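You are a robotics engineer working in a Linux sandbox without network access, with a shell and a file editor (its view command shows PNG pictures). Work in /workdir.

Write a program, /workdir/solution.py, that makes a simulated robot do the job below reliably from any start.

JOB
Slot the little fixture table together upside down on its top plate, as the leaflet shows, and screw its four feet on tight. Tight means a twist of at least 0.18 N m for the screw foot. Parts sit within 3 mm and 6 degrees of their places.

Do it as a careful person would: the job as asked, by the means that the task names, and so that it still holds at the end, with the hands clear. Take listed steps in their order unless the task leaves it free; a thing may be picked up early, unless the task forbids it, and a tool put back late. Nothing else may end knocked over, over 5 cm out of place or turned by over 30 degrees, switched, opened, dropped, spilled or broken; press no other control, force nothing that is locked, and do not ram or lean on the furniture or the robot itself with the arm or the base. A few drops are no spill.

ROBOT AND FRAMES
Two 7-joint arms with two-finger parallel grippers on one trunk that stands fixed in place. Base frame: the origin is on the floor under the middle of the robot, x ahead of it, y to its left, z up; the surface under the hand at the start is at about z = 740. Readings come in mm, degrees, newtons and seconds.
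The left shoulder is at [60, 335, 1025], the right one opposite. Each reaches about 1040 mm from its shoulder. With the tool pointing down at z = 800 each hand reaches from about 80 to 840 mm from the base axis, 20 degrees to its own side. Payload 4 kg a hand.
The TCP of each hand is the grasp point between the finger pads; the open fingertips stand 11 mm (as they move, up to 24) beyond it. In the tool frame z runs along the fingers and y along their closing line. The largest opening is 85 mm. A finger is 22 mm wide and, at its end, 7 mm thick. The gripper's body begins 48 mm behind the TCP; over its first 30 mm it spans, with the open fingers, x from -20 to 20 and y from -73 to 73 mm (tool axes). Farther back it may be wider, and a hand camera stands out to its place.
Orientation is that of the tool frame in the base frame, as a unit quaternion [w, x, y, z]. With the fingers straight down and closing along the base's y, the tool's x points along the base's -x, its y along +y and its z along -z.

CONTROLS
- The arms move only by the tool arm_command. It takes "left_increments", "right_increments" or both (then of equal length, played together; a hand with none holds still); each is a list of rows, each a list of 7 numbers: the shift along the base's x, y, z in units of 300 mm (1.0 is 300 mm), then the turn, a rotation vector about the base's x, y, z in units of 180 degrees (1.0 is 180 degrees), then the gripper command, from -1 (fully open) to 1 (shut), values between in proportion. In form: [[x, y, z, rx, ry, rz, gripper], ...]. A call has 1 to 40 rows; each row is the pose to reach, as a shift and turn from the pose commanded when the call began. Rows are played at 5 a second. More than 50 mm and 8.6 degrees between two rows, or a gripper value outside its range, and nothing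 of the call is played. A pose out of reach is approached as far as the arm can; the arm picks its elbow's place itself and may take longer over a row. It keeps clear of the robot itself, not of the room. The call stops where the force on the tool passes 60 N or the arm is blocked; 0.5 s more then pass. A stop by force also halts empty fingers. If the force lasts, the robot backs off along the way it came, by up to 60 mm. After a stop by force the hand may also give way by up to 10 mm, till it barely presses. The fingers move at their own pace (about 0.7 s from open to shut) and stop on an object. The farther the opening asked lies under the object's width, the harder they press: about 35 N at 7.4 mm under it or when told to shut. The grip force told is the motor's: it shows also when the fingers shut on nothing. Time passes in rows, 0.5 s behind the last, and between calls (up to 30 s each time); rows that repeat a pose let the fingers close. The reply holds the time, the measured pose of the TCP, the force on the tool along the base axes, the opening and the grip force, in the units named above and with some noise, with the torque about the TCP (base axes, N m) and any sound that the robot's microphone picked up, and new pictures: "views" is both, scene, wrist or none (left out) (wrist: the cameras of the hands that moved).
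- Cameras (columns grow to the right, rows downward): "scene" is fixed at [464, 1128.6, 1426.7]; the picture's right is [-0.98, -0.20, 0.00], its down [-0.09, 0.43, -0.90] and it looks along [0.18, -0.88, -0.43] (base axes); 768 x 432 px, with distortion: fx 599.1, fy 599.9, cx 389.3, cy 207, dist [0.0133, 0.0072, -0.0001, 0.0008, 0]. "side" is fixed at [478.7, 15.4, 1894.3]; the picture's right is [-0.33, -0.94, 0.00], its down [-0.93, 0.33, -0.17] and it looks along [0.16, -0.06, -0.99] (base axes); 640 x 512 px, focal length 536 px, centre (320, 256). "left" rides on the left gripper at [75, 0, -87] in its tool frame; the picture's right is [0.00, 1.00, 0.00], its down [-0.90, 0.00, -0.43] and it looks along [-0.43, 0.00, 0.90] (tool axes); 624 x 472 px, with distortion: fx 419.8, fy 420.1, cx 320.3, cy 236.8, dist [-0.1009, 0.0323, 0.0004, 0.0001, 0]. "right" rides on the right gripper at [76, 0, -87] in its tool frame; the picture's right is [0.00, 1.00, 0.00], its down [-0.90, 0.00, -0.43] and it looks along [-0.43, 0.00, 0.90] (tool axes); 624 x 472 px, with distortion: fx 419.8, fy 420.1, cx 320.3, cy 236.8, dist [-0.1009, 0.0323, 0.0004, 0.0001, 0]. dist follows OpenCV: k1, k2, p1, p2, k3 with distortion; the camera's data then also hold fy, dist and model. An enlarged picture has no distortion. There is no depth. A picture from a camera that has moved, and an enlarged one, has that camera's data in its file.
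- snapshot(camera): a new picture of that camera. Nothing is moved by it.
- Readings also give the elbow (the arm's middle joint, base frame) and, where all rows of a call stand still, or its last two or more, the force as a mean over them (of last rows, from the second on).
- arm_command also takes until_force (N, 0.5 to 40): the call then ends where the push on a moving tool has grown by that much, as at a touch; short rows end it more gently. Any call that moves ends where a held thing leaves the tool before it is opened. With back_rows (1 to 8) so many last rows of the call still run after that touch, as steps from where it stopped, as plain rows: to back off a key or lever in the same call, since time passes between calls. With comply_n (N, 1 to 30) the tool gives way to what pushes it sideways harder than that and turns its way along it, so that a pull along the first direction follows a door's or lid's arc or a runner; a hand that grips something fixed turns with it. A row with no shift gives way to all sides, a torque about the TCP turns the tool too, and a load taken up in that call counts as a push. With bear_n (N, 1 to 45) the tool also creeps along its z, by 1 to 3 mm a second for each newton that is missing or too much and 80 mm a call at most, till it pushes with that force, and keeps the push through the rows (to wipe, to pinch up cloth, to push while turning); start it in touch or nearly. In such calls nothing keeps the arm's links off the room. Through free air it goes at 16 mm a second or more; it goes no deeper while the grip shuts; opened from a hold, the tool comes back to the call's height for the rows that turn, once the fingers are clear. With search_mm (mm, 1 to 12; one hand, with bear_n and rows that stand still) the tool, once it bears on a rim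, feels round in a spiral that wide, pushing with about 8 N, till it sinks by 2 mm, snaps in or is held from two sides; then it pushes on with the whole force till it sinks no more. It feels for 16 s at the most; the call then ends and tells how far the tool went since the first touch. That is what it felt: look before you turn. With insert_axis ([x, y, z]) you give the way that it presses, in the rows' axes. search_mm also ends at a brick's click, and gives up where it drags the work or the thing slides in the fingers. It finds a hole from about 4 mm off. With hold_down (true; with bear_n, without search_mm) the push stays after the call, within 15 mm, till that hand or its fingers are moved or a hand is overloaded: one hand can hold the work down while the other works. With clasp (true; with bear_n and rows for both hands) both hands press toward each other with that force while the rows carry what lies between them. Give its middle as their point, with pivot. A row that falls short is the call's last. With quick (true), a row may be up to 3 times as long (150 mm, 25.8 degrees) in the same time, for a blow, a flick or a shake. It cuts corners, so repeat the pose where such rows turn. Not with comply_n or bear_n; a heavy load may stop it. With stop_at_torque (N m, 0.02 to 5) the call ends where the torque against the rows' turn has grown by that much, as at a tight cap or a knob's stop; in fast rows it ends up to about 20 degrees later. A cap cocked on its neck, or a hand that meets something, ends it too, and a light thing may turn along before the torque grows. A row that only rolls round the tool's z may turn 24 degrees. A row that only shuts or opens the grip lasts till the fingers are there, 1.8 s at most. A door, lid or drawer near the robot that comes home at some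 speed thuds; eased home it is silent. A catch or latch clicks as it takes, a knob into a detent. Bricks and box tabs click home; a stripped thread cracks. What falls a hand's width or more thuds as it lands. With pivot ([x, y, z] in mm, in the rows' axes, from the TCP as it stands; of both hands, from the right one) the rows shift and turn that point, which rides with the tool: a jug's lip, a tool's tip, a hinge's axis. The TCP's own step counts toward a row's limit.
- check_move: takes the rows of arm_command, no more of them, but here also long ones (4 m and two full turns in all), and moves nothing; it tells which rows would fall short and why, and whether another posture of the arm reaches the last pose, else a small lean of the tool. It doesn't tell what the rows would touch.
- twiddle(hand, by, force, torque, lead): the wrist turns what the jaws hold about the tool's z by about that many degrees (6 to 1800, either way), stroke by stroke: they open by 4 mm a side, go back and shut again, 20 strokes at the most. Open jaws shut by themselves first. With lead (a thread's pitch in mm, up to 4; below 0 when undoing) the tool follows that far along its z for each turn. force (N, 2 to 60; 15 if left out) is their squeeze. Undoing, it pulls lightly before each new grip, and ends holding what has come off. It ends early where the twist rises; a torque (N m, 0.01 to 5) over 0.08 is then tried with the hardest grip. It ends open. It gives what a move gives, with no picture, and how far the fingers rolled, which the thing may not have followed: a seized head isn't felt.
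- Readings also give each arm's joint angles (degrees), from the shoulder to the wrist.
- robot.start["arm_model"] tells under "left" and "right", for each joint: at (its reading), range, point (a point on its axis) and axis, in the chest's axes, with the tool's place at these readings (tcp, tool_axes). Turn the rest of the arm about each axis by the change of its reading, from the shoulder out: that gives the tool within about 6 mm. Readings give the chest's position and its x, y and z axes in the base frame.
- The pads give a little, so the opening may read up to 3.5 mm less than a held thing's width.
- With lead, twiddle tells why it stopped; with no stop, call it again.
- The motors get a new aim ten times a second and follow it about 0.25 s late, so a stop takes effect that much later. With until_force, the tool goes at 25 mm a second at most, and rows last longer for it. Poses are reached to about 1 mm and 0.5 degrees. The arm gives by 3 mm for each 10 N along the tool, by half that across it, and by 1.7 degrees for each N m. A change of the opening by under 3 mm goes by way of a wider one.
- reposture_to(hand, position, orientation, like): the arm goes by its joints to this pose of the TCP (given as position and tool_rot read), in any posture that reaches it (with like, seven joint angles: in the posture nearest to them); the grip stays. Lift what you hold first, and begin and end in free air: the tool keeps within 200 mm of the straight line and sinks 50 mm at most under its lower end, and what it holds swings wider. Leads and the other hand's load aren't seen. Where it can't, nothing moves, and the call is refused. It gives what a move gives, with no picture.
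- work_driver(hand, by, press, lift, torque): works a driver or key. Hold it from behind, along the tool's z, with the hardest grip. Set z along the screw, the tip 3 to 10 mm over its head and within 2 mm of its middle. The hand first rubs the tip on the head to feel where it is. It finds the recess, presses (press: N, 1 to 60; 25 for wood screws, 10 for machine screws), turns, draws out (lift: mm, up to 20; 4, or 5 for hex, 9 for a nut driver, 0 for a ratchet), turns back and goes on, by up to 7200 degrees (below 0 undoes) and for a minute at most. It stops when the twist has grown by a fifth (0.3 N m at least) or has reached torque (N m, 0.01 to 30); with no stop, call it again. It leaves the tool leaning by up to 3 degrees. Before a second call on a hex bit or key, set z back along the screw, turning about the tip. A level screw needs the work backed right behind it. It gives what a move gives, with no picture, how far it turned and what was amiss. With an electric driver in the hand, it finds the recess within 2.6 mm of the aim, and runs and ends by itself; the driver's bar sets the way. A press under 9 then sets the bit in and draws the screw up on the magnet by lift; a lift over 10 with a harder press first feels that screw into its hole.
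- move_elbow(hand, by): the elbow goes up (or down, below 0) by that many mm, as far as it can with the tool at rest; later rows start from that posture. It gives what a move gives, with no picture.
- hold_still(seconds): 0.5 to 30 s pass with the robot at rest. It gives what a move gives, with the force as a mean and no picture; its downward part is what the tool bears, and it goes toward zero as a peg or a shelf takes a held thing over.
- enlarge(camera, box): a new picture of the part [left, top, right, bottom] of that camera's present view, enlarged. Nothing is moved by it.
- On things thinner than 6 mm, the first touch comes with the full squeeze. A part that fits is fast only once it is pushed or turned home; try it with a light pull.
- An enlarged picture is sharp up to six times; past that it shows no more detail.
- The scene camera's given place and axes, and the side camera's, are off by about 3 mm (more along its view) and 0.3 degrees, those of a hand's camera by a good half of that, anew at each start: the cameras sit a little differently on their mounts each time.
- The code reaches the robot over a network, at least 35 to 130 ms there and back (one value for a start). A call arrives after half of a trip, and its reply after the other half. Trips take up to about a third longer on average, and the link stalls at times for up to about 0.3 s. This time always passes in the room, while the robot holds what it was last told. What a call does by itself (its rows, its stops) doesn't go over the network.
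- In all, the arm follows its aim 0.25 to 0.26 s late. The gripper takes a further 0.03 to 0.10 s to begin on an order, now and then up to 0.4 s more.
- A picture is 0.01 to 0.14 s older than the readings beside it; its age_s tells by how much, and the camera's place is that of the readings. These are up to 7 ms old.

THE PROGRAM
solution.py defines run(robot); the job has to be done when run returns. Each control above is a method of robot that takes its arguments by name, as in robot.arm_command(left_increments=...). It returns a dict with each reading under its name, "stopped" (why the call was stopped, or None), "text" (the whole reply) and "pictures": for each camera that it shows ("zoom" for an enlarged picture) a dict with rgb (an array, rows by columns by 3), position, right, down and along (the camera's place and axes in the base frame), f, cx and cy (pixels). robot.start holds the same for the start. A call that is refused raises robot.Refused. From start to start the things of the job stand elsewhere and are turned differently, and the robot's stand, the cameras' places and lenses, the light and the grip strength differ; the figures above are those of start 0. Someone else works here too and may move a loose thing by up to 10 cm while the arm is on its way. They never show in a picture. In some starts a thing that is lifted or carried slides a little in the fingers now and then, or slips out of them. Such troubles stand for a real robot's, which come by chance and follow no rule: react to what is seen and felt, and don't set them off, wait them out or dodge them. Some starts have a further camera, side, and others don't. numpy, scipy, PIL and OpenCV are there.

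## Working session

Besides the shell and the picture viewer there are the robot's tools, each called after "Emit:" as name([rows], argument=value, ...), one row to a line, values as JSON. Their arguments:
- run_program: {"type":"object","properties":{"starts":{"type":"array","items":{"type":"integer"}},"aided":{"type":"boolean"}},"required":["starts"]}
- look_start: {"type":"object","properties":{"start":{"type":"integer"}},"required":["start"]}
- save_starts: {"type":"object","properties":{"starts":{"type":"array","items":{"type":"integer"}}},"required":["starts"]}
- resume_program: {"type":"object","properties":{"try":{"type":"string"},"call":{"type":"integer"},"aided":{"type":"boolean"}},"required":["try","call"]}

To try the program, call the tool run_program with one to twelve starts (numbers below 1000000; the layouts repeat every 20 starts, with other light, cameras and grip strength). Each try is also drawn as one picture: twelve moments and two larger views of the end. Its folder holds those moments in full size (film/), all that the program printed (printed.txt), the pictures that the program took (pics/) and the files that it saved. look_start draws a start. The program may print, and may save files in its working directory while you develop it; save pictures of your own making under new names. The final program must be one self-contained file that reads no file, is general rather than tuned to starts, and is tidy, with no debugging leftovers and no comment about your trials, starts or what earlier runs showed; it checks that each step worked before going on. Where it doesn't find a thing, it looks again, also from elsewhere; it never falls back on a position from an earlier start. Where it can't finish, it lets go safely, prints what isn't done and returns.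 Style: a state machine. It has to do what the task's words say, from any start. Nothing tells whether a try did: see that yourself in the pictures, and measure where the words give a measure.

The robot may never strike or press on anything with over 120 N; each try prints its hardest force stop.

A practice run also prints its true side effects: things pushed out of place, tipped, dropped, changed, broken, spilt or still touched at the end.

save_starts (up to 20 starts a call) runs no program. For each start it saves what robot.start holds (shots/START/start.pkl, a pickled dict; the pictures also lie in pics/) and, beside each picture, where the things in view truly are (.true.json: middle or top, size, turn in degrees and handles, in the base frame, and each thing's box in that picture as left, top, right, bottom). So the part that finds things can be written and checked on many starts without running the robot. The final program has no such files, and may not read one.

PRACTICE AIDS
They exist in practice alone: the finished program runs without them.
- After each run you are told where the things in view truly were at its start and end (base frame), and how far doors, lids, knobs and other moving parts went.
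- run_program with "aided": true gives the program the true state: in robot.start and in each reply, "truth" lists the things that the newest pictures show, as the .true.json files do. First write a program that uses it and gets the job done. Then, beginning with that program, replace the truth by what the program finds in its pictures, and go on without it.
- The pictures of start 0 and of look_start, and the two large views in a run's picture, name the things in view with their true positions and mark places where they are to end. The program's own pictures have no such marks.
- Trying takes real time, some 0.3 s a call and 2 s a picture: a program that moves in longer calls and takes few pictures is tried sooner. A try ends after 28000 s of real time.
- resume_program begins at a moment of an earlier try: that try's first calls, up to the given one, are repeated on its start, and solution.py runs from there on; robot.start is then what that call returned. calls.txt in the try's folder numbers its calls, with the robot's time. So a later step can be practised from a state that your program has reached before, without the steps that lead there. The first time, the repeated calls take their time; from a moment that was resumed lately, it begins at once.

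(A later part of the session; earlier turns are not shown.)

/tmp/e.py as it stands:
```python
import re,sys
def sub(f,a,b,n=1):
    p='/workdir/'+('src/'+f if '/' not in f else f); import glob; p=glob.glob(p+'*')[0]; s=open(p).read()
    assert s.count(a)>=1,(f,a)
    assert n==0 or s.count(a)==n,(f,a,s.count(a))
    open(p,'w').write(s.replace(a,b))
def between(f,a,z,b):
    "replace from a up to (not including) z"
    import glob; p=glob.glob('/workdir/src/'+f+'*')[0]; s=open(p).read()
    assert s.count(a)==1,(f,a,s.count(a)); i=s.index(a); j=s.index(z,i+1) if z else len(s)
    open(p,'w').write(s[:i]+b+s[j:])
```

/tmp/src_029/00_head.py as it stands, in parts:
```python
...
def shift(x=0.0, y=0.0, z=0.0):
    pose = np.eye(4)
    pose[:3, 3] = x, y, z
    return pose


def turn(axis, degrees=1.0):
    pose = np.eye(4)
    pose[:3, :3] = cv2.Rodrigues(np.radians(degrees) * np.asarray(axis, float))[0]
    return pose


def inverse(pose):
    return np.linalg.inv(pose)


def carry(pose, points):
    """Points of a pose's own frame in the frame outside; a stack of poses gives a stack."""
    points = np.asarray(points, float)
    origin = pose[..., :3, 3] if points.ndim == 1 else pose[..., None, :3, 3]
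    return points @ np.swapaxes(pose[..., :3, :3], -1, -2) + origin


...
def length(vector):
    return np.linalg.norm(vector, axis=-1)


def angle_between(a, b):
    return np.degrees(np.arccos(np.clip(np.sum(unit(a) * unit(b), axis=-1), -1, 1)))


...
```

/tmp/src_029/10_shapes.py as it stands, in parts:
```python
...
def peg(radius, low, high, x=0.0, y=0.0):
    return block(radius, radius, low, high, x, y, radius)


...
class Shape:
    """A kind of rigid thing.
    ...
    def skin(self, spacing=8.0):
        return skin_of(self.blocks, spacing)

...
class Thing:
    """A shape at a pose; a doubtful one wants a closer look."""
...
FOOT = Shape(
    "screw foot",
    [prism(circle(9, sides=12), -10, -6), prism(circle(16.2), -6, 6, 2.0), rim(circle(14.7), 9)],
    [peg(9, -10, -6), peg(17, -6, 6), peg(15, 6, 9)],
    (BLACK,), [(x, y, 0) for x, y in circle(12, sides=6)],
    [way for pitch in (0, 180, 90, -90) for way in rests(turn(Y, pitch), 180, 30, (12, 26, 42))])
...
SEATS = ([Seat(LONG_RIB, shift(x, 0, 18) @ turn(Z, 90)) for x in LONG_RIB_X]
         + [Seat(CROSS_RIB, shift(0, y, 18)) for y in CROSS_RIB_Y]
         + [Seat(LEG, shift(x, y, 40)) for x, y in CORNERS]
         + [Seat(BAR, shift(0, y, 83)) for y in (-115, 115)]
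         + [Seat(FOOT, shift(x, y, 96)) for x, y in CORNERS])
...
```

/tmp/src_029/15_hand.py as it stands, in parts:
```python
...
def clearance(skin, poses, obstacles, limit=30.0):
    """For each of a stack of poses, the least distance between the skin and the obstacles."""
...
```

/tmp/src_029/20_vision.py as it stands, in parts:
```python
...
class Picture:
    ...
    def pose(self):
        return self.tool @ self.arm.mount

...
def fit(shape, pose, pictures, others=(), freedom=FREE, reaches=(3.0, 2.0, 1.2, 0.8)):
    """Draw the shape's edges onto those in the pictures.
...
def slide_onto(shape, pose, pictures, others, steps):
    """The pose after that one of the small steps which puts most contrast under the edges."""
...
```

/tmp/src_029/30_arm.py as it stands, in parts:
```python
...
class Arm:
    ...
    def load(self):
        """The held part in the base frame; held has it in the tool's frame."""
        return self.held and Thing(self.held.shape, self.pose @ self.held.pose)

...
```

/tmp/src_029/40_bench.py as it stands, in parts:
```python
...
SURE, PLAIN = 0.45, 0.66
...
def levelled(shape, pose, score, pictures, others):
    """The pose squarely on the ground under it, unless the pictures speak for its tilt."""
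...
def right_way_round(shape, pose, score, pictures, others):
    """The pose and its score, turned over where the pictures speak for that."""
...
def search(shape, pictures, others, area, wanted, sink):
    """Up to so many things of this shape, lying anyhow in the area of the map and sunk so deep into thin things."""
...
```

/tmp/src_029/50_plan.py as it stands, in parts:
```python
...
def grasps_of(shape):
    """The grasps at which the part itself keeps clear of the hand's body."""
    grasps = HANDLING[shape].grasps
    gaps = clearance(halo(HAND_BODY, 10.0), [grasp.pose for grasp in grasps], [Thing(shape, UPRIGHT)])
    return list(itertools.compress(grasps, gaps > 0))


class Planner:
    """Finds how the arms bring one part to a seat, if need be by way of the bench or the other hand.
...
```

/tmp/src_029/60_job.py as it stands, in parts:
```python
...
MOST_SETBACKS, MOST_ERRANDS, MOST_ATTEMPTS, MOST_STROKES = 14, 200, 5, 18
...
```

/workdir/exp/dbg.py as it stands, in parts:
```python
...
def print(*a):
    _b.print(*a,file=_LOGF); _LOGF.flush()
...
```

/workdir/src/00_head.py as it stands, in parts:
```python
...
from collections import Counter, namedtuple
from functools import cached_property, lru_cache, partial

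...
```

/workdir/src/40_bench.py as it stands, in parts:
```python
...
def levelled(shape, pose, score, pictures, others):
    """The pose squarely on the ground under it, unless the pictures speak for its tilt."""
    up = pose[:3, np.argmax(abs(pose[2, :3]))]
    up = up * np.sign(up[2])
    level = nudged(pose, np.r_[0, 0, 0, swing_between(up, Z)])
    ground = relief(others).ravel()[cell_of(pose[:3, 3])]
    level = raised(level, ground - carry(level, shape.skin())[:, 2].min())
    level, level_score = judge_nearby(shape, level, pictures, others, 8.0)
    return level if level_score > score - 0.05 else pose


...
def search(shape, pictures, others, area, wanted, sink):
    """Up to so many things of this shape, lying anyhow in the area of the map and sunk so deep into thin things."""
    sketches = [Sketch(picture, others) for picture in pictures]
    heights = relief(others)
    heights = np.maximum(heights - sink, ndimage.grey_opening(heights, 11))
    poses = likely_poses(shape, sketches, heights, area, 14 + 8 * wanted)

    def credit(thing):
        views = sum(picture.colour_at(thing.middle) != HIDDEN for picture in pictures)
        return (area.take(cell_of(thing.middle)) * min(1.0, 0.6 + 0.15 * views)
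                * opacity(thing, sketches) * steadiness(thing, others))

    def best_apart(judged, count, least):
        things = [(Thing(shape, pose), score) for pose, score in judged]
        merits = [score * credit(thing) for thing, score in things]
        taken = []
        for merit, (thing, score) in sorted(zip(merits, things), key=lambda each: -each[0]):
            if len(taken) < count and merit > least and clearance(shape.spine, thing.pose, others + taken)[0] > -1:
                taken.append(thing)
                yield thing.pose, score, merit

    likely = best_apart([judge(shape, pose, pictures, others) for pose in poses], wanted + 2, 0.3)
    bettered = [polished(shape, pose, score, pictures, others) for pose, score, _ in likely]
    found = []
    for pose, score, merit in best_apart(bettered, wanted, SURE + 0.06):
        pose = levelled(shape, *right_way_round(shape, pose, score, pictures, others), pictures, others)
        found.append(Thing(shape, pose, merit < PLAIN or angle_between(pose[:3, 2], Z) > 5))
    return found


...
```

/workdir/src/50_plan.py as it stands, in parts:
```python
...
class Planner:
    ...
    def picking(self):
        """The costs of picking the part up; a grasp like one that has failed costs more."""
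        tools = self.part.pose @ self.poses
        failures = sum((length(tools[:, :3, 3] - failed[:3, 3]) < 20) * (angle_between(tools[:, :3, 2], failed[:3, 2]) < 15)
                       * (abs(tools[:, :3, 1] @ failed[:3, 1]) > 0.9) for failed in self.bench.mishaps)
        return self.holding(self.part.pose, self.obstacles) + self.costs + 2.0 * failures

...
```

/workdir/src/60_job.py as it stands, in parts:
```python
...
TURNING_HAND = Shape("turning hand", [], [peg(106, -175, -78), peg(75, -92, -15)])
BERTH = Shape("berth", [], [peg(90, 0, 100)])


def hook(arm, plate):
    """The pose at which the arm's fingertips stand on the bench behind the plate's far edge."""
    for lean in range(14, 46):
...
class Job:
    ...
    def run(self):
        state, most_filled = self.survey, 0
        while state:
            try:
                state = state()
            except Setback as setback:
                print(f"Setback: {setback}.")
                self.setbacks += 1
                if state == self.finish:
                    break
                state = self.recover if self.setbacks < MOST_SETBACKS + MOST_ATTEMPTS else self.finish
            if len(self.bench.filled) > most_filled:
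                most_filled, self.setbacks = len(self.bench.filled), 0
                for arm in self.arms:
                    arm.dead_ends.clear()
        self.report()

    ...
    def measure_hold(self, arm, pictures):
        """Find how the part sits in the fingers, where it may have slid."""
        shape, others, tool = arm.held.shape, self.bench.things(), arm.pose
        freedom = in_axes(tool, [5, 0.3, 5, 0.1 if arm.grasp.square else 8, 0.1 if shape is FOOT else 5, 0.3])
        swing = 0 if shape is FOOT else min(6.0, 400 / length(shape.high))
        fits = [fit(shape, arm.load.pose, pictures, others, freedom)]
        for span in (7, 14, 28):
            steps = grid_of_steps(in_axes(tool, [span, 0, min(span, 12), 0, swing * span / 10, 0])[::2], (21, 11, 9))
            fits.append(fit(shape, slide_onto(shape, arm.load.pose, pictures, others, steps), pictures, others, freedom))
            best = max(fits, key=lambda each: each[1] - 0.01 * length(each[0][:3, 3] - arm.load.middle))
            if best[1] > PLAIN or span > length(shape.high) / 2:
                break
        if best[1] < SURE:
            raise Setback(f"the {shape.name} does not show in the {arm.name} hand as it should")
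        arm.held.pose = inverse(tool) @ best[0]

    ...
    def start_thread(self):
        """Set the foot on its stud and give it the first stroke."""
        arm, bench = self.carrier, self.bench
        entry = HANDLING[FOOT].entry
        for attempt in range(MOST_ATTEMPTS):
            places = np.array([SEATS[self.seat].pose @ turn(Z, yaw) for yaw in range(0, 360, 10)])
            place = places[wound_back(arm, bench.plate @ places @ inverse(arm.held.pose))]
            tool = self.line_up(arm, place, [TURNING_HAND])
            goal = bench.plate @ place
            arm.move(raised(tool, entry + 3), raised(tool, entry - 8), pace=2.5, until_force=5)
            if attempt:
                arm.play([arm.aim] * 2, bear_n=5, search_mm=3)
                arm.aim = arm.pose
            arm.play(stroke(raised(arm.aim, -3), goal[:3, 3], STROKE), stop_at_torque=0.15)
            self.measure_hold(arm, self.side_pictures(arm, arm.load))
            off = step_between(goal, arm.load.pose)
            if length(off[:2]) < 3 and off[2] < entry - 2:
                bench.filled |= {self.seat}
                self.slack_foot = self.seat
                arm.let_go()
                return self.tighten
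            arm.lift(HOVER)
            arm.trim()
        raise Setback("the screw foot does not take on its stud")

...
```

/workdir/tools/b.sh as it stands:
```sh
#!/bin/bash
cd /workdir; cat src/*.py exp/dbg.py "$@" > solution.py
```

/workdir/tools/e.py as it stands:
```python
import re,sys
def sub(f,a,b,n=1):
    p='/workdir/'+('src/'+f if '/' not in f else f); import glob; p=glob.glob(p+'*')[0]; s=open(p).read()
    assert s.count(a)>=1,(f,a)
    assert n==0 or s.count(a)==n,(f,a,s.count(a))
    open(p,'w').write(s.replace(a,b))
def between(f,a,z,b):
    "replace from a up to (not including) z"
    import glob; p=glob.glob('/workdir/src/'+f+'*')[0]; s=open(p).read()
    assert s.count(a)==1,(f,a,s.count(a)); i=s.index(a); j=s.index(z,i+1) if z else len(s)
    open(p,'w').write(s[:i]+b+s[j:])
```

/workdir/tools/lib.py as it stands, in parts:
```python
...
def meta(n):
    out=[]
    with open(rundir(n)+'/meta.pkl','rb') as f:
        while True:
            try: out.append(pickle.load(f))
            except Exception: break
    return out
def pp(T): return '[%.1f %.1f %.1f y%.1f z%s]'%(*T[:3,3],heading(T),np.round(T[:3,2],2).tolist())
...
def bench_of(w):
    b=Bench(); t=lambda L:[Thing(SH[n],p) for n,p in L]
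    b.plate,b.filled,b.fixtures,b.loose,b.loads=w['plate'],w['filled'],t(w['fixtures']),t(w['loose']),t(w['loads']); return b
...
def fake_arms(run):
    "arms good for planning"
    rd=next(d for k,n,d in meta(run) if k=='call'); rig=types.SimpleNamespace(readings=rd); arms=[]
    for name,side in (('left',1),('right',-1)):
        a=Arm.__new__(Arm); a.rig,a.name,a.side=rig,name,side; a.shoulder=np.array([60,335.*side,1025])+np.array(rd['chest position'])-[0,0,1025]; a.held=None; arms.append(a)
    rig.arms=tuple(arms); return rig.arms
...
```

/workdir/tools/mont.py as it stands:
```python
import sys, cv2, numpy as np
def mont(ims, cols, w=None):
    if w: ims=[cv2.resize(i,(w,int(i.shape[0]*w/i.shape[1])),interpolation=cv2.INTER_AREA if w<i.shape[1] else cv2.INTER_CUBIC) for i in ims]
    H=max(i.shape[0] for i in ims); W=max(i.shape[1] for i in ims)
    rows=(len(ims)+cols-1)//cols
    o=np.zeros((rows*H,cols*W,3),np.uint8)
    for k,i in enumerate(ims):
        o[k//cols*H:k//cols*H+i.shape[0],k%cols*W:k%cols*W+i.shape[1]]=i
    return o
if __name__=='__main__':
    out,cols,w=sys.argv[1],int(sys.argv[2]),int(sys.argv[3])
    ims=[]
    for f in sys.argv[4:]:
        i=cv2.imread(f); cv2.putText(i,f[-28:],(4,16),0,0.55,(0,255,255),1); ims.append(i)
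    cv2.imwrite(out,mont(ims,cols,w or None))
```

```bash
cd /workdir && cat tools/crop; R=70 tools/crop 29 64 717 -486 750 1640 1676; grep -n "screw foot" runs/029_start64/log.txt | grep -E "PLAN|SEARCH" | cut -c1-260 | tail -14
```

```text
#!/usr/bin/env python3
"crop RUN START x y z [first last]: crops round a point, with worlds/N drawn"
exec(open('/workdir/tools/lib.py').read())
r,s,*c=map(int,sys.argv[1:]); M=meta((r,s)); end=min([n for k,n,d in M if k=='state' and d['name']=='choose']+[999])
P=pics((r,s),range(*c[3:5]) if c[3:] else range(end+1)); c=np.array(c[:3],float); ims=[]
for n,p in P.items():
    if p.shows(c[None])[0]:
        h=int(float(os.environ.get("R",65))*p.focal/length(p.eye-c)); u=p.project(c).astype(int); im=cv2.copyMakeBorder(p.rgb[:,:,::-1],h,h,h,h,0)[u[1]:u[1]+2*h,u[0]:u[0]+2*h]; im=cv2.resize(im,(312,312)); cv2.putText(im,str(n),(4,20),0,.7,(0,255,255),2); ims.append(im)
show(ims[-4:],4)
1504:  PLAN screw foot [619.8 -533.3 750.0 y103] right grasp [0.0 0.0 16.6 y-75 t180>105] c0.0 seat
1564:  SEARCH screw foot [657.2 -359.5 762.0 y-84] 0.78>0.78*1.00 | next (569 -52 0.54>0.56*0.79) (606 -48 0.57>0.60*0.68)
1574:  PLAN screw foot [657.2 -359.5 762.0 y-84] right grasp [0.0 0.0 16.6 y105 t180>105] c0.0 seat
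1656:  PLAN screw foot [765.1 -428.0 762.0 y-15] right grasp [-2.2 -3.9 19.1 y60 t156>60] c1.2 rest [620.0 212.0 762.0 y30]
1666:  PLAN screw foot [765.3 -427.5 762.0 y-15] right grasp [-2.2 -3.9 19.1 y60 t156>60] c1.2 rest [620.0 212.0 762.0 y30]
1679:  PLAN screw foot [619.2 210.6 762.0 y30] left grasp [0.0 0.0 16.6 y-45 t180>135] c0.0 seat
1762:  PLAN screw foot [916.0 -319.7 750.0 y-116] right grasp [2.2 -3.9 19.1 y120 t156>120] c1.2 rest [732.0 -300.0 762.0 y-60]
1772:  PLAN screw foot [916.1 -318.7 750.0 y-116] right grasp [2.2 -3.9 19.1 y120 t156>120] c1.2 rest [732.0 -300.0 762.0 y-60]
1782:  PLAN screw foot [732.8 -300.2 762.0 y-60] right grasp [0.0 0.0 16.6 y60 t180>60] c0.0 seat
1874:  PLAN screw foot [717.8 -484.8 750.0 y154] right grasp [3.4 -5.9 18.6 y-60 t144>120] c2.7 rest [636.0 -380.0 762.0 y135]
1881:  PLAN screw foot [718.0 -490.1 750.0 y154] right grasp [0.0 0.0 16.6 y120 t180>120] c0.0 seat
1889:  PLAN screw foot [717.4 -486.0 750.0 y154] right grasp [0.0 0.0 21.6 y120 t180>120] c2.0 seat
2150:  PLAN screw foot [717.3 -485.6 750.0 y154] right grasp [0.0 0.0 21.6 y120 t180>120] c2.0 rest [652.0 -380.0 762.0 y-120]
2208:  PLAN screw foot [640.8 -378.9 762.0 y-120] right grasp [0.0 0.0 16.6 y135 t180>135] c0.0 seat
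```

View /workdir/v/a.png

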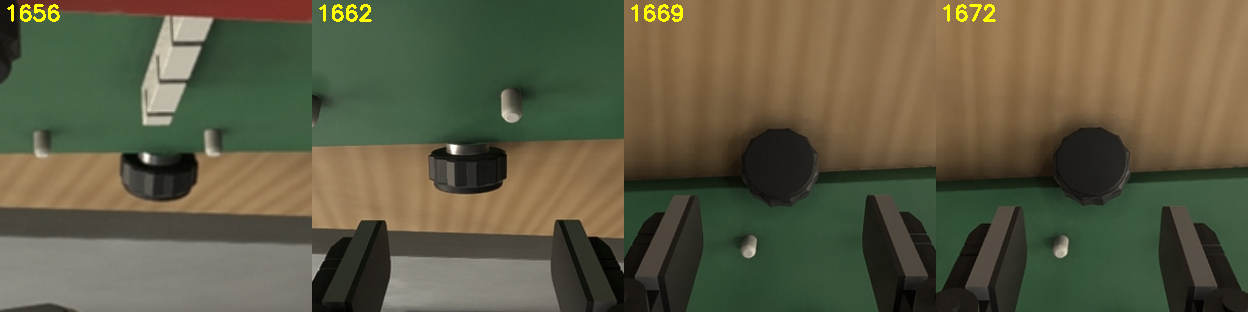

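```bash
cd /workdir && grep -n "screw foot" runs/029_start64/log.txt | grep -E "SEARCH|thing" | grep -E "\-4[789][0-9]" | cut -c1-330 | head -20; ls runs | grep -E "start(4|24|44|64)$"; grep -h "SEARCH screw" runs/024_start24/log.txt | cut -c1-330; R=70 tools/crop 29 64 717 -486 750 0 130
```

```text
72:  SEARCH screw foot [716.3 -483.6 755.7 y-167 t43>-93] 0.82>0.82*1.00 [622.7 -142.3 756.0 y88] 0.80>0.80*1.00 [915.3 -319.5 750.0 y-116] 0.79>0.79*1.00 [517.7 -107.1 750.0 y147] 0.78>0.78*1.00 | next
118:  SEARCH screw foot [716.6 -484.0 755.3 y146 t45>-83] 0.82>0.82*1.00 | next
141:  thing screw foot [716.6 -484.0 755.3 y146 t45>-83]
230:  SEARCH screw foot [521.4 -163.0 750.0 y61] 0.80>0.80*1.00 [716.8 -483.8 756.4 y-65 t45>-87] 0.74>0.74*0.97 | next (997 588 0.34>0.34*1.00) (914 -318 0.50>0.77*0.94)
276:  SEARCH screw foot [717.0 -484.0 755.6 y-95 t44>-84] 0.76>0.76*1.00 | next (997 588 0.34>0.34*1.00)
299:  thing screw foot [717.0 -484.0 755.6 y-95 t44>-84]
610:  SEARCH screw foot [718.0 -483.5 750.0 y154] 0.70>0.70*1.00 | next (735 -64 0.50>0.52*0.84) (605 94 0.58>0.63*0.67)
630:  thing screw foot [718.0 -483.5 750.0 y154]
875:  thing screw foot [718.4 -483.2 750.0 y154]
1153:  thing screw foot [718.0 -483.5 750.0 y154]
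1423:  thing screw foot [717.3 -483.8 750.0 y154]
1571:  thing screw foot [717.8 -484.8 750.0 y154]
022_start4
024_start24
029_start64
  SEARCH screw foot [915.2 -319.3 750.4 y149 t3>160] 0.89>0.89*1.00 [517.6 -107.3 750.0 y-2] 0.87>0.87*1.00 [623.0 -142.3 756.0 y59] 0.82>0.82*1.00 [716.6 -483.9 756.2 y-120 t46>-83] 0.69>0.74*1.00 | next (894 -626 0.37>0.68*1.00) (973 -608 0.33>0.40*1.00)
  SEARCH screw foot [716.9 -483.8 754.9 y126 t44>-78] 0.72>0.80*0.99 | next
```

View /workdir/v/a.png

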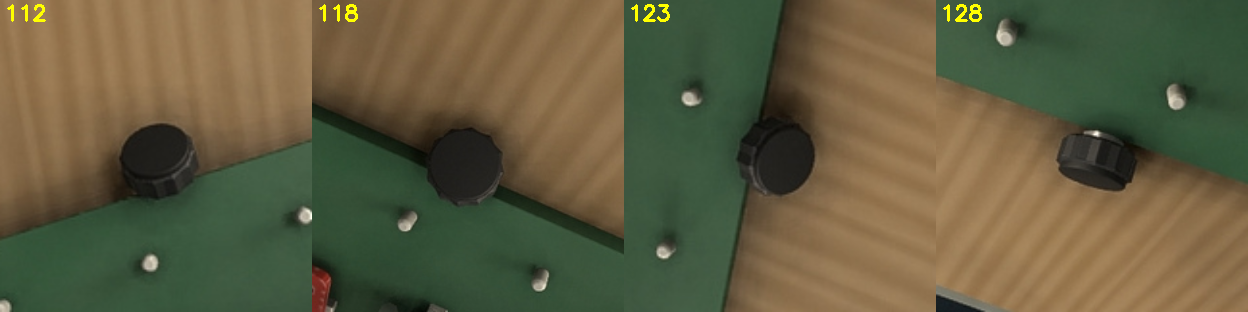

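```bash
cd /workdir && cat > /tmp/ed.py <<'EOF'
exec(open('tools/e.py').read())
sub('40','''    """The pose squarely on the ground under it, unless the pictures speak for its tilt."""''','''    """The pose squarely on the ground under it, unless there is no room or the pictures speak for its tilt."""''')
sub('40','''    return level if level_score > score - 0.05 else pose''','''    return level if level_score > score - 0.05 and clearance(shape.skin(), level, others)[0] > -3 else pose''')
sub('40','''        pose = levelled(shape, *right_way_round(shape, pose, score, pictures, others), pictures, others)
        found.append(Thing(shape, pose, merit < PLAIN or angle_between(pose[:3, 2], Z) > 5))''','''        pose, score = right_way_round(shape, pose, score, pictures, others)
        level = levelled(shape, pose, score, pictures, others)
        upright = angle_between(pose[:3, 2], Z) < 12 and angle_between(level[:3, 2], Z) < 5
        found.append(Thing(shape, level, merit < PLAIN or not upright))''')
sub('00','cached_property, lru_cache, partial','cached_property, lru_cache')
EOF
python3 /tmp/ed.py; grep -n -E "PLAN|Setback|thing screw|STATE make_room" runs/029_start75/log.txt | tail -32 | cut -c1-170
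```

```text
1155:  PLAN tie bar [745.5 -314.4 762.0 y93] right grasp [0.0 0.0 23.9 y0 t180>0] c0.0 seat
1174:Setback: test drop.
1250:  thing screw foot [708.7 -492.9 750.0 y-36]
1251:  thing screw foot [651.4 -522.9 750.0 y15]
1252:  thing screw foot [604.6 -539.2 750.0 y-45]
1254:  thing screw foot [505.8 -503.8 751.9 y-13 t21>-107]
1256:  PLAN tie bar [700.1 -229.4 760.9 y58 t19>6] right grasp [-3.1 0.0 26.0 y0 t164>0] c0.5 seat
1292:  PLAN tie bar [800.2 -311.4 762.0 y93] right grasp [1.5 3.5 25.0 y179 t169>-135] c2.5 seat
1335:  PLAN screw foot [604.6 -539.2 750.0 y-45] right grasp [0.0 0.0 16.6 y30 t180>30] c0.0 seat
1424:  PLAN screw foot [651.4 -522.9 750.0 y15] right grasp [-4.9 -4.9 18.6 y45 t144>45] c2.7 rest [700.0 244.0 762.0 y30]
1434:  PLAN screw foot [651.4 -523.7 750.0 y15] right grasp [-4.9 -4.9 18.6 y45 t144>45] c2.7 rest [700.0 244.0 762.0 y30]
1448:  PLAN screw foot [700.0 244.0 762.0 y30] left grasp [0.0 0.0 16.6 y-45 t180>135] c0.0 seat
1536:  PLAN screw foot [505.8 -503.8 751.9 y-13 t21>-107] right grasp [0.0 0.0 21.6 y-60 t180>120] c2.0 seat
1623:  PLAN screw foot [708.7 -492.9 750.0 y-36] right grasp [2.2 -3.9 24.1 y-60 t156>120] c3.2 rest [620.0 -268.0 762.0 y75]
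1634:  PLAN screw foot [708.8 -491.9 750.0 y-36] right grasp [2.2 -3.9 24.1 y-60 t156>120] c3.2 rest [620.0 -268.0 762.0 y75]
1644:  PLAN screw foot [615.8 -271.5 762.0 y75] right grasp [0.0 0.0 16.6 y-45 t180>135] c0.0 seat
1660:Setback: test drop.
1735:Setback: no screw foot is to be seen.
1806:Setback: no screw foot is to be seen.
1880:Setback: no screw foot is to be seen.
1925:  thing screw foot [574.0 56.2 762.7 y1 t90>180]
1927:STATE make_room #1816 seat 18 t2735 real4230 cpu916 mem496
1928:  PLAN drag screw foot [574.0 56.2 762.7 y1 t90>180] right [574.0 53.2 805.8 y90 t165>90] [  4. -56.   0.]
1983:  thing screw foot [574.9 33.6 762.7 y0 t90>179]
1985:STATE make_room #1888 seat 18 t2842 real4388 cpu967 mem496
1986:  PLAN drag screw foot [574.9 33.6 762.7 y0 t90>179] left [574.9 30.7 805.8 y-90 t165>90] [ 0. 36.  0.]
2038:  thing screw foot [575.9 32.1 762.7 y91 t90>-179]
2040:STATE make_room #1954 seat 18 t2946 real4525 cpu1026 mem496
2041:  PLAN drag screw foot [575.9 32.1 762.7 y91 t90>-179] left [576.7 29.2 805.8 y-75 t165>105] [ 0. 36.  0.]
2120:  thing screw foot [575.2 49.9 762.7 y-177 t90>-179]
2122:STATE make_room #2059 seat 18 t3111 real4761 cpu1127 mem496
2123:Setback: no hand can take the screw foot.
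```

```bash
cd /workdir && cat > exp/cell.py <<'EOF'
exec(open('/workdir/tools/lib.py').read())
M=meta((29,75)); S=[d for k,n,d in M if k=='state' and d['name']=='make_room']
arms=fake_arms((29,75))
for a in arms: a.dead_ends=[]
b=bench_of(S[0]['world']); print(pp(b.plate),sorted(b.filled))
rng=np.random.default_rng(1)
cases=[('seen',bench_of(s['world']).loose[0].pose) for s in S]
for k in range(24):
    # narrow cells along y: x=+-65 , y=+-48.75 ; along x: x=0,y=+-115 (under the bar)
    sx,sy=rng.choice([-1,1],2)
    cases.append(('narrow',b.plate@shift(65*sx+rng.uniform(-5.5,5.5),48.75*sy+rng.uniform(-29,29),17)@turn(Z,rng.choice([0,180])+rng.normal()*3)@turn(Y,90)@turn(Z,rng.uniform(0,360))))
for k in range(16):
    sy=rng.choice([-1,1])
    cases.append(('bigflat',b.plate@shift(rng.uniform(-28,28),48.75*sy+rng.uniform(-29,29),10)@turn(Y,rng.choice([0,180]))@turn(Z,rng.uniform(0,360))))
for k in range(16):
    sy=rng.choice([-1,1])
    cases.append(('bigedge',b.plate@shift(rng.uniform(-26,26),48.75*sy+rng.uniform(-27,27),17)@turn(Z,rng.uniform(0,360))@turn(Y,90)@turn(Z,rng.uniform(0,360))))
print(len(grasps_of(FOOT)))
for name,pose in cases:
    part=Thing(FOOT,pose); b.loose=[part]
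    P=Planner(arms,b,part,[b.plate@SEATS[18].pose],[],False); t=time.time()
    c=P.picking; print(name,carry(inverse(b.plate),pose[:3,3]).round(),np.isfinite(c).any(axis=0).sum(),'%.1f'%c.min(),'%.1fs'%(time.time()-t))
EOF
python3 exp/cell.py
```

```text
[641.5 -10.7 746.0 y-0.2 z[0.0, -0.0, 1.0]] [0, 1, 2, 3, 4, 5, 6, 7, 8, 9, 10, 11, 12, 13, 14, 15, 16, 17]
792
seen [-68.  67.  17.] 0 inf 1.0s
seen [-67.  44.  17.] 0 inf 1.0s
seen [-66.  43.  17.] 0 inf 1.0s
seen [-67.  60.  17.] 0 inf 1.0s
narrow [-60.  28.  17.] 0 inf 1.0s
narrow [ 64. -46.  17.] 0 inf 1.4s
narrow [63. 65. 17.] 0 inf 1.3s
narrow [-68. -63.  17.] 0 inf 0.9s
narrow [-60. -22.  17.] 0 inf 1.2s
narrow [70. 50. 17.] 0 inf 1.6s
narrow [-64.  73.  17.] 0 inf 1.0s
narrow [-63. -28.  17.] 0 inf 1.1s
narrow [-65.  49.  17.] 0 inf 1.0s
narrow [ 68. -67.  17.] 0 inf 1.3s
narrow [-61. -28.  17.] 0 inf 1.0s
narrow [67. 62. 17.] 0 inf 1.4s
narrow [-63. -31.  17.] 0 inf 1.1s
narrow [ 64. -44.  17.] 0 inf 1.5s
narrow [-61.  71.  17.] 0 inf 1.0s
narrow [69. 23. 17.] 0 inf 1.5s
narrow [-67. -38.  17.] 0 inf 0.9s
narrow [-66.  26.  17.] 0 inf 1.0s
narrow [-63.  45.  17.] 0 inf 1.2s
narrow [ 65. -66.  17.] 0 inf 1.4s
narrow [-70. -63.  17.] 0 inf 1.1s
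narrow [ 64. -39.  17.] 0 inf 1.7s
narrow [-63.  41.  17.] 0 inf 1.1s
narrow [-67. -60.  17.] 0 inf 1.0s
bigflat [ 15. -32.  10.] 0 inf 5.1s
bigflat [23. 60. 10.] 0 inf 4.7s
bigflat [-1. 32. 10.] 16 0.2 5.1s
bigflat [16. 37. 10.] 0 inf 4.7s
bigflat [-20.  76.  10.] 0 inf 4.9s
bigflat [19. 27. 10.] 0 inf 4.8s
bigflat [-6. 33. 10.] 9 2.1 5.0s
bigflat [27. 56. 10.] 0 inf 4.6s
bigflat [-11.  43.  10.] 0 inf 5.0s
bigflat [27. 64. 10.] 0 inf 4.3s
bigflat [-7. 42. 10.] 6 2.1 4.9s
bigflat [ -0. -21.  10.] 4 0.3 4.8s
bigflat [-3. 32. 10.] 7 2.2 4.9s
bigflat [-11. -20.  10.] 0 inf 4.8s
bigflat [  6. -31.  10.] 5 2.2 4.7s
bigflat [ 15. -76.  10.] 0 inf 4.4s
bigedge [ -1. -69.  17.] 0 inf 1.3s
bigedge [ -6. -33.  17.] 4 3.5 1.4s
bigedge [  5. -60.  17.] 0 inf 1.5s
bigedge [-22.  74.  17.] 0 inf 1.4s
bigedge [  6. -74.  17.] 0 inf 1.4s
bigedge [ 4. 30. 17.] 6 3.2 1.5s
bigedge [-19.  60.  17.] 0 inf 1.5s
bigedge [-24.  31.  17.] 0 inf 1.6s
bigedge [ 24. -24.  17.] 0 inf 1.4s
bigedge [ 18. -25.  17.] 0 inf 1.5s
bigedge [-21.  54.  17.] 0 inf 1.6s
bigedge [-11. -70.  17.] 0 inf 1.6s
bigedge [-24. -53.  17.] 0 inf 1.5s
bigedge [-6. 23. 17.] 0 inf 1.5s
bigedge [ -2. -28.  17.] 0 inf 1.6s
bigedge [ 17. -72.  17.] 0 inf 1.3s
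```

```bash
cd /workdir && python3 - <<'EOF'
import glob,re
n=0
for f in sorted(glob.glob('runs/02[1-9]_*/log.txt')):
    L=open(f).read().split('\n'); n+=len(L)>700
    for i,l in enumerate(L):
        if 'slipped out' in l:
            st=[x for x in L[:i] if x.startswith('STATE')][-1].split()[1]
            pos=[re.search(r'\[[^]]*\]',x).group(0) for x in L[i-3:i] if re.match(r' +#\d+ \w t',x)]
            print(f[5:-8],l[13:25],st,*[re.sub(' +',' ',p) for p in pos[-2:]])
print(n,'full runs')
EOF
```

```text
021_start12 long rib sli fetch [679. 250.2 798.2] [679.6 249.2 843.8]
021_start12 stub leg sli set_down [603.6 253.5 930.1]
021_start12 stub leg sli set_down [642.1 185.2 849.2] [637.7 185. 915.6]
021_start12 screw foot s start_thread [399.2 499.2 999.2] [ 592.6 -199.3 929.9]
021_start17 long rib sli fetch [701.1 395.5 798.5] [699.8 396.7 842.6]
021_start17 stub leg sli fetch [555.8 565.9 811.2] [555.2 565.9 854.5]
021_start3 stub leg sli fetch [543.7 182.7 768.4] [544.2 182.4 813.5]
021_start3 long rib sli slot_in [690.4 89.8 812.3] [ 499.3 -121.1 923.9]
021_start3 long rib sli slot_in [ 400.8 -501. 998.4] [674.4 295.5 891.7]
021_start3 cross rib sl fetch [ 634.2 -219.8 795. ] [ 633.9 -220.2 840.3]
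021_start3 cross rib sl fetch [ 633.8 -150.3 797.5] [ 632.5 -150.2 843.3]
021_start3 screw foot s start_thread [ 549.5 -269.2 888.7]
021_start7 screw foot s fetch [ 674.1 -495.5 778.4] [ 673.6 -496.3 824.3]
022_start14 long rib sli fetch [658.9 133. 801.4] [658.7 132.8 847.4]
022_start14 long rib sli fetch [658.3 202.9 798.6] [657.9 202.3 842.3]
022_start16 stub leg sli set_down [652.5 518.5 874.6]
022_start16 stub leg sli fetch [641.3 143. 774.7] [639.6 141.9 818.9]
022_start18 cross rib sl fetch [ 632.7 -214.7 795.6] [ 632.8 -215.4 840.1]
022_start18 cross rib sl fetch [ 632. -250.3 796.1] [ 632.3 -250. 840.9]
022_start51 long rib sli slot_in [ 400.3 -499.8 1001.5] [630.1 108.1 888.8]
022_start51 screw foot s fetch [ 721.4 -557.5 769.1] [ 719.4 -559.4 813.4]
022_start51 screw foot s fetch [ 512.6 -465.1 771. ] [ 515.7 -465.3 815.6]
024_start34 stub leg sli set_down [674.2 163.1 931.2]
024_start34 long rib sli fetch [659.6 133.1 800.9] [660.4 133.8 846.7]
024_start46 long rib sli slot_in [688.9 199.9 888.7] [655.8 88.2 808.6]
027_start19 stub leg sli set_down [ 581.4 -149.9 889.8] [ 597. -315.4 888.2]
027_start34 cross rib sl fetch [ 634.6 -455. 794.1] [ 635.8 -454.9 838.4]
027_start46 screw foot s fetch [666.3 -77. 769.7] [666.8 -77.4 815.3]
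027_start46 screw foot s fetch [769.2 -55.8 775.5] [769.8 -56.2 820.3]
027_start46 long rib sli fetch [689.9 82.2 787.5] [689.8 82.3 832.3]
027_start46 stub leg sli slot_in [670.3 541. 930. ]
027_start46 stub leg sli fetch [858.4 565. 814.1] [858.2 566.1 859.9]
027_start9 long rib sli fetch [682.7 254.1 800. ] [681.3 254.2 844.6]
027_start9 stub leg sli set_down [759.6 327.8 850.7]
028_start39 cross rib sl fetch [ 642.4 -268. 793.2] [ 641.3 -268.2 839. ]
028_start57 stub leg sli fetch [716.8 565.1 811.9] [716.2 564.1 856.9]
028_start57 stub leg sli set_down [762.1 41. 891.3] [793.6 184.7 836.8]
028_start57 screw foot s start_thread [ 713.1 -309.2 891. ]
029_start61 screw foot s start_thread [ 694.8 -189.6 888.8]
029_start68 long rib sli fetch [640.3 -29.2 772.2] [638.5 -30.2 817.4]
029_start68 cross rib sl fetch [ 634.2 -264. 797. ] [ 634.5 -262.4 841.3]
029_start68 stub leg sli slot_in [ 402. -501.3 995.8] [766. 277.8 890.9]
029_start68 stub leg sli slot_in [ 558.3 -175.9 892. ]
029_start78 screw foot s fetch [ 534.2 -135.9 768.9] [ 533. -134.7 814.7]
029_start78 cross rib sl fetch [ 631.4 -214.6 796.2] [ 632.4 -215.2 841.6]
029_start78 stub leg sli fetch [573.4 470.7 811.6] [573.3 471.9 856.6]
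029_start78 stub leg sli slot_in [574.2 276.3 889.2] [575.5 105.8 872. ]
029_start78 stub leg sli fetch [815.3 145.9 770.1] [815. 145.2 815.1]
029_start78 screw foot s start_thread [ 644.3 -236.3 890.2]
46 full runs
```

```bash
cd /workdir && python3 - <<'EOF'
import glob,re,collections
C=collections.Counter()
for f in sorted(glob.glob('runs/02[4-9]_*/log.txt')):
    for blk in open(f).read().split('STATE ')[1:]:
        if blk.startswith('start_thread'):
            C[(blk.count('stop_a=0.15'),'Setback' in blk)]+=1
print(sorted(C.items()))
EOF
cat src/*.py > /tmp/all.py; python3 -m pyflakes /tmp/all.py 2>&1 | head; python3 - <<'EOF'
import ast,re,collections
s=open('/tmp/all.py').read(); t=ast.parse(s)
names=set()
for n in ast.walk(t):
    if isinstance(n,(ast.FunctionDef,ast.ClassDef)): names.add(n.name)
    if isinstance(n,ast.Name) and isinstance(n.ctx,ast.Store): names.add(n.id)
    if isinstance(n,ast.Attribute) and isinstance(n.ctx,ast.Store): names.add(n.attr)
    if isinstance(n,ast.alias): names.add(n.asname or n.name)
    if isinstance(n,ast.arg): names.add(n.arg)
used=collections.Counter()
for n in ast.walk(t):
    if isinstance(n,ast.Name) and isinstance(n.ctx,ast.Load): used[n.id]+=1
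    if isinstance(n,ast.Attribute) and isinstance(n.ctx,ast.Load): used[n.attr]+=1
print([n for n in names if not used[n]])
for f in ast.walk(t):
    if isinstance(f,ast.FunctionDef):
        loads={n.id for n in ast.walk(f) if isinstance(n,ast.Name) and isinstance(n.ctx,ast.Load)}
        st={n.id for n in ast.walk(f) if isinstance(n,ast.Name) and isinstance(n.ctx,ast.Store)}|{a.arg for a in f.args.args}
        u=st-loads-{'_','self'}
        if u: print(f.name,u)
print([i+1 for i,l in enumerate(s.split('\n')) if len(l)>120])
EOF
```

```text
[((0, True), 3), ((1, False), 87), ((5, True), 2)]
python3.13: No module named pyflakes
['_', '__init__']
[1489, 1948]
```

```bash
cd /workdir && sed -n '1489p;1948p' /tmp/all.py && cat > /tmp/ed.py <<'EOF'
exec(open('tools/e.py').read())
sub('60','''        for attempt in range(MOST_ATTEMPTS):
            places''','''        for feel_round in (False, True):
            places''')
sub('60','''            if attempt:
''','''            if feel_round:
''')
sub('60','''            except Setback as setback:
''','''            except (Setback, *NOTHING_TO_GO_BY) as setback:
''')
sub('60','''BERTH = Shape("berth", [], [peg(90, 0, 100)])
''','''BERTH = Shape("berth", [], [peg(90, 0, 100)])

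# What numpy and OpenCV raise where the pictures hold nothing to work on.
NOTHING_TO_GO_BY = (ValueError, IndexError, np.linalg.LinAlgError, cv2.error)
''')
sub('50','''        failures = sum((length(tools[:, :3, 3] - failed[:3, 3]) < 20) * (angle_between(tools[:, :3, 2], failed[:3, 2]) < 15)
                       * (abs(tools[:, :3, 1] @ failed[:3, 1]) > 0.9) for failed in self.bench.mishaps)''','''        failures = sum((length(tools[:, :3, 3] - failed[:3, 3]) < 20) * (abs(tools[:, :3, 1] @ failed[:3, 1]) > 0.9)
                       * (angle_between(tools[:, :3, 2], failed[:3, 2]) < 15) for failed in self.bench.mishaps)''')
sub('60','''            fits.append(fit(shape, slide_onto(shape, arm.load.pose, pictures, others, steps), pictures, others, freedom))''','''            slid = slide_onto(shape, arm.load.pose, pictures, others, steps)
            fits.append(fit(shape, slid, pictures, others, freedom))''')
EOF
python3 /tmp/ed.py && tools/b.sh && (tools/mocks 0:4 0:11 2>&1 | tail -8); tools/stock 29:64 28:66 2>&1 | tail -12 | cut -c1-200
```

```text
        failures = sum((length(tools[:, :3, 3] - failed[:3, 3]) < 20) * (angle_between(tools[:, :3, 2], failed[:3, 2]) < 15)
            fits.append(fit(shape, slide_onto(shape, arm.load.pose, pictures, others, steps), pictures, others, freedom))
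0:4 filled 19 setbacks 0 t 1153.5999999999992 real 45 cpu 45 elbows 12
#617 set_down WARN unwind left [-33.  52.   5.  80. -40.  68. 133.]
#788 start_thread  s70 WARN flip
#799 tighten WARN unwind right [-37.  78. -73. 103. -46.   2.  55.]
#864 start_thread  s78 WARN flip
#875 tighten WARN unwind left [-40.  82. -80. 128. -17. -20. 175.]
0:11 filled 19 setbacks 0 t 1173.7999999999993 real 48 cpu 48 elbows 9
  SEARCH stub leg [845 128 t0] 0.78>0.78*1.00 [655 455 t0] 0.78>0.78*1.00 [535 160 t90] 0.78>0.78*1.00 [555 342 t0] 0.82>0.82*0.95 | next
  SEARCH screw foot [915 -319 t0] 0.87>0.87*1.00 [517 -107 t0] 0.82>0.82*1.00 [716 -483 t41] 0.79>0.79*1.00 [622 -142 t0] 0.78>0.78*1.00 | next
29 64 58s missing [0, 0, 0, 0, 0] []
  SEARCH stub leg [589 515 t0] 0.86>0.86*0.96 [731 237 t0] 0.78>0.78*1.00 [719 515 t0] 0.77>0.77*1.00 [863 568 t0] 0.80>0.80*1.00 | next (643 -374 0.35>0.40*0.91)
  SEARCH screw foot [706 -387 t0] 0.86>0.86*1.00 [667 -72 t3] 0.82>0.82*1.00 [648 -381 t0] 0.81>0.81*1.00 [770 -55 t0] 0.80>0.80*1.00 | next (915 688 0.57>0.57*1.00) (917 -513 0.38>0.39*1.00)
28 66 59s missing [0, 0, 0, 0, 0] []
```

```bash
cd /workdir && cat src/*.py > solution.py && rm -rf /tmp/src_030 && cp -r src /tmp/src_030 && grep -n -E "development|pickle|open\(|truth|test drop" solution.py; python3 -c "import solution" && wc -l solution.py
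```

```text
1595:    def ways_into_the_open(self):
1611:        for shifts in self.ways_into_the_open():
2324 solution.py
```

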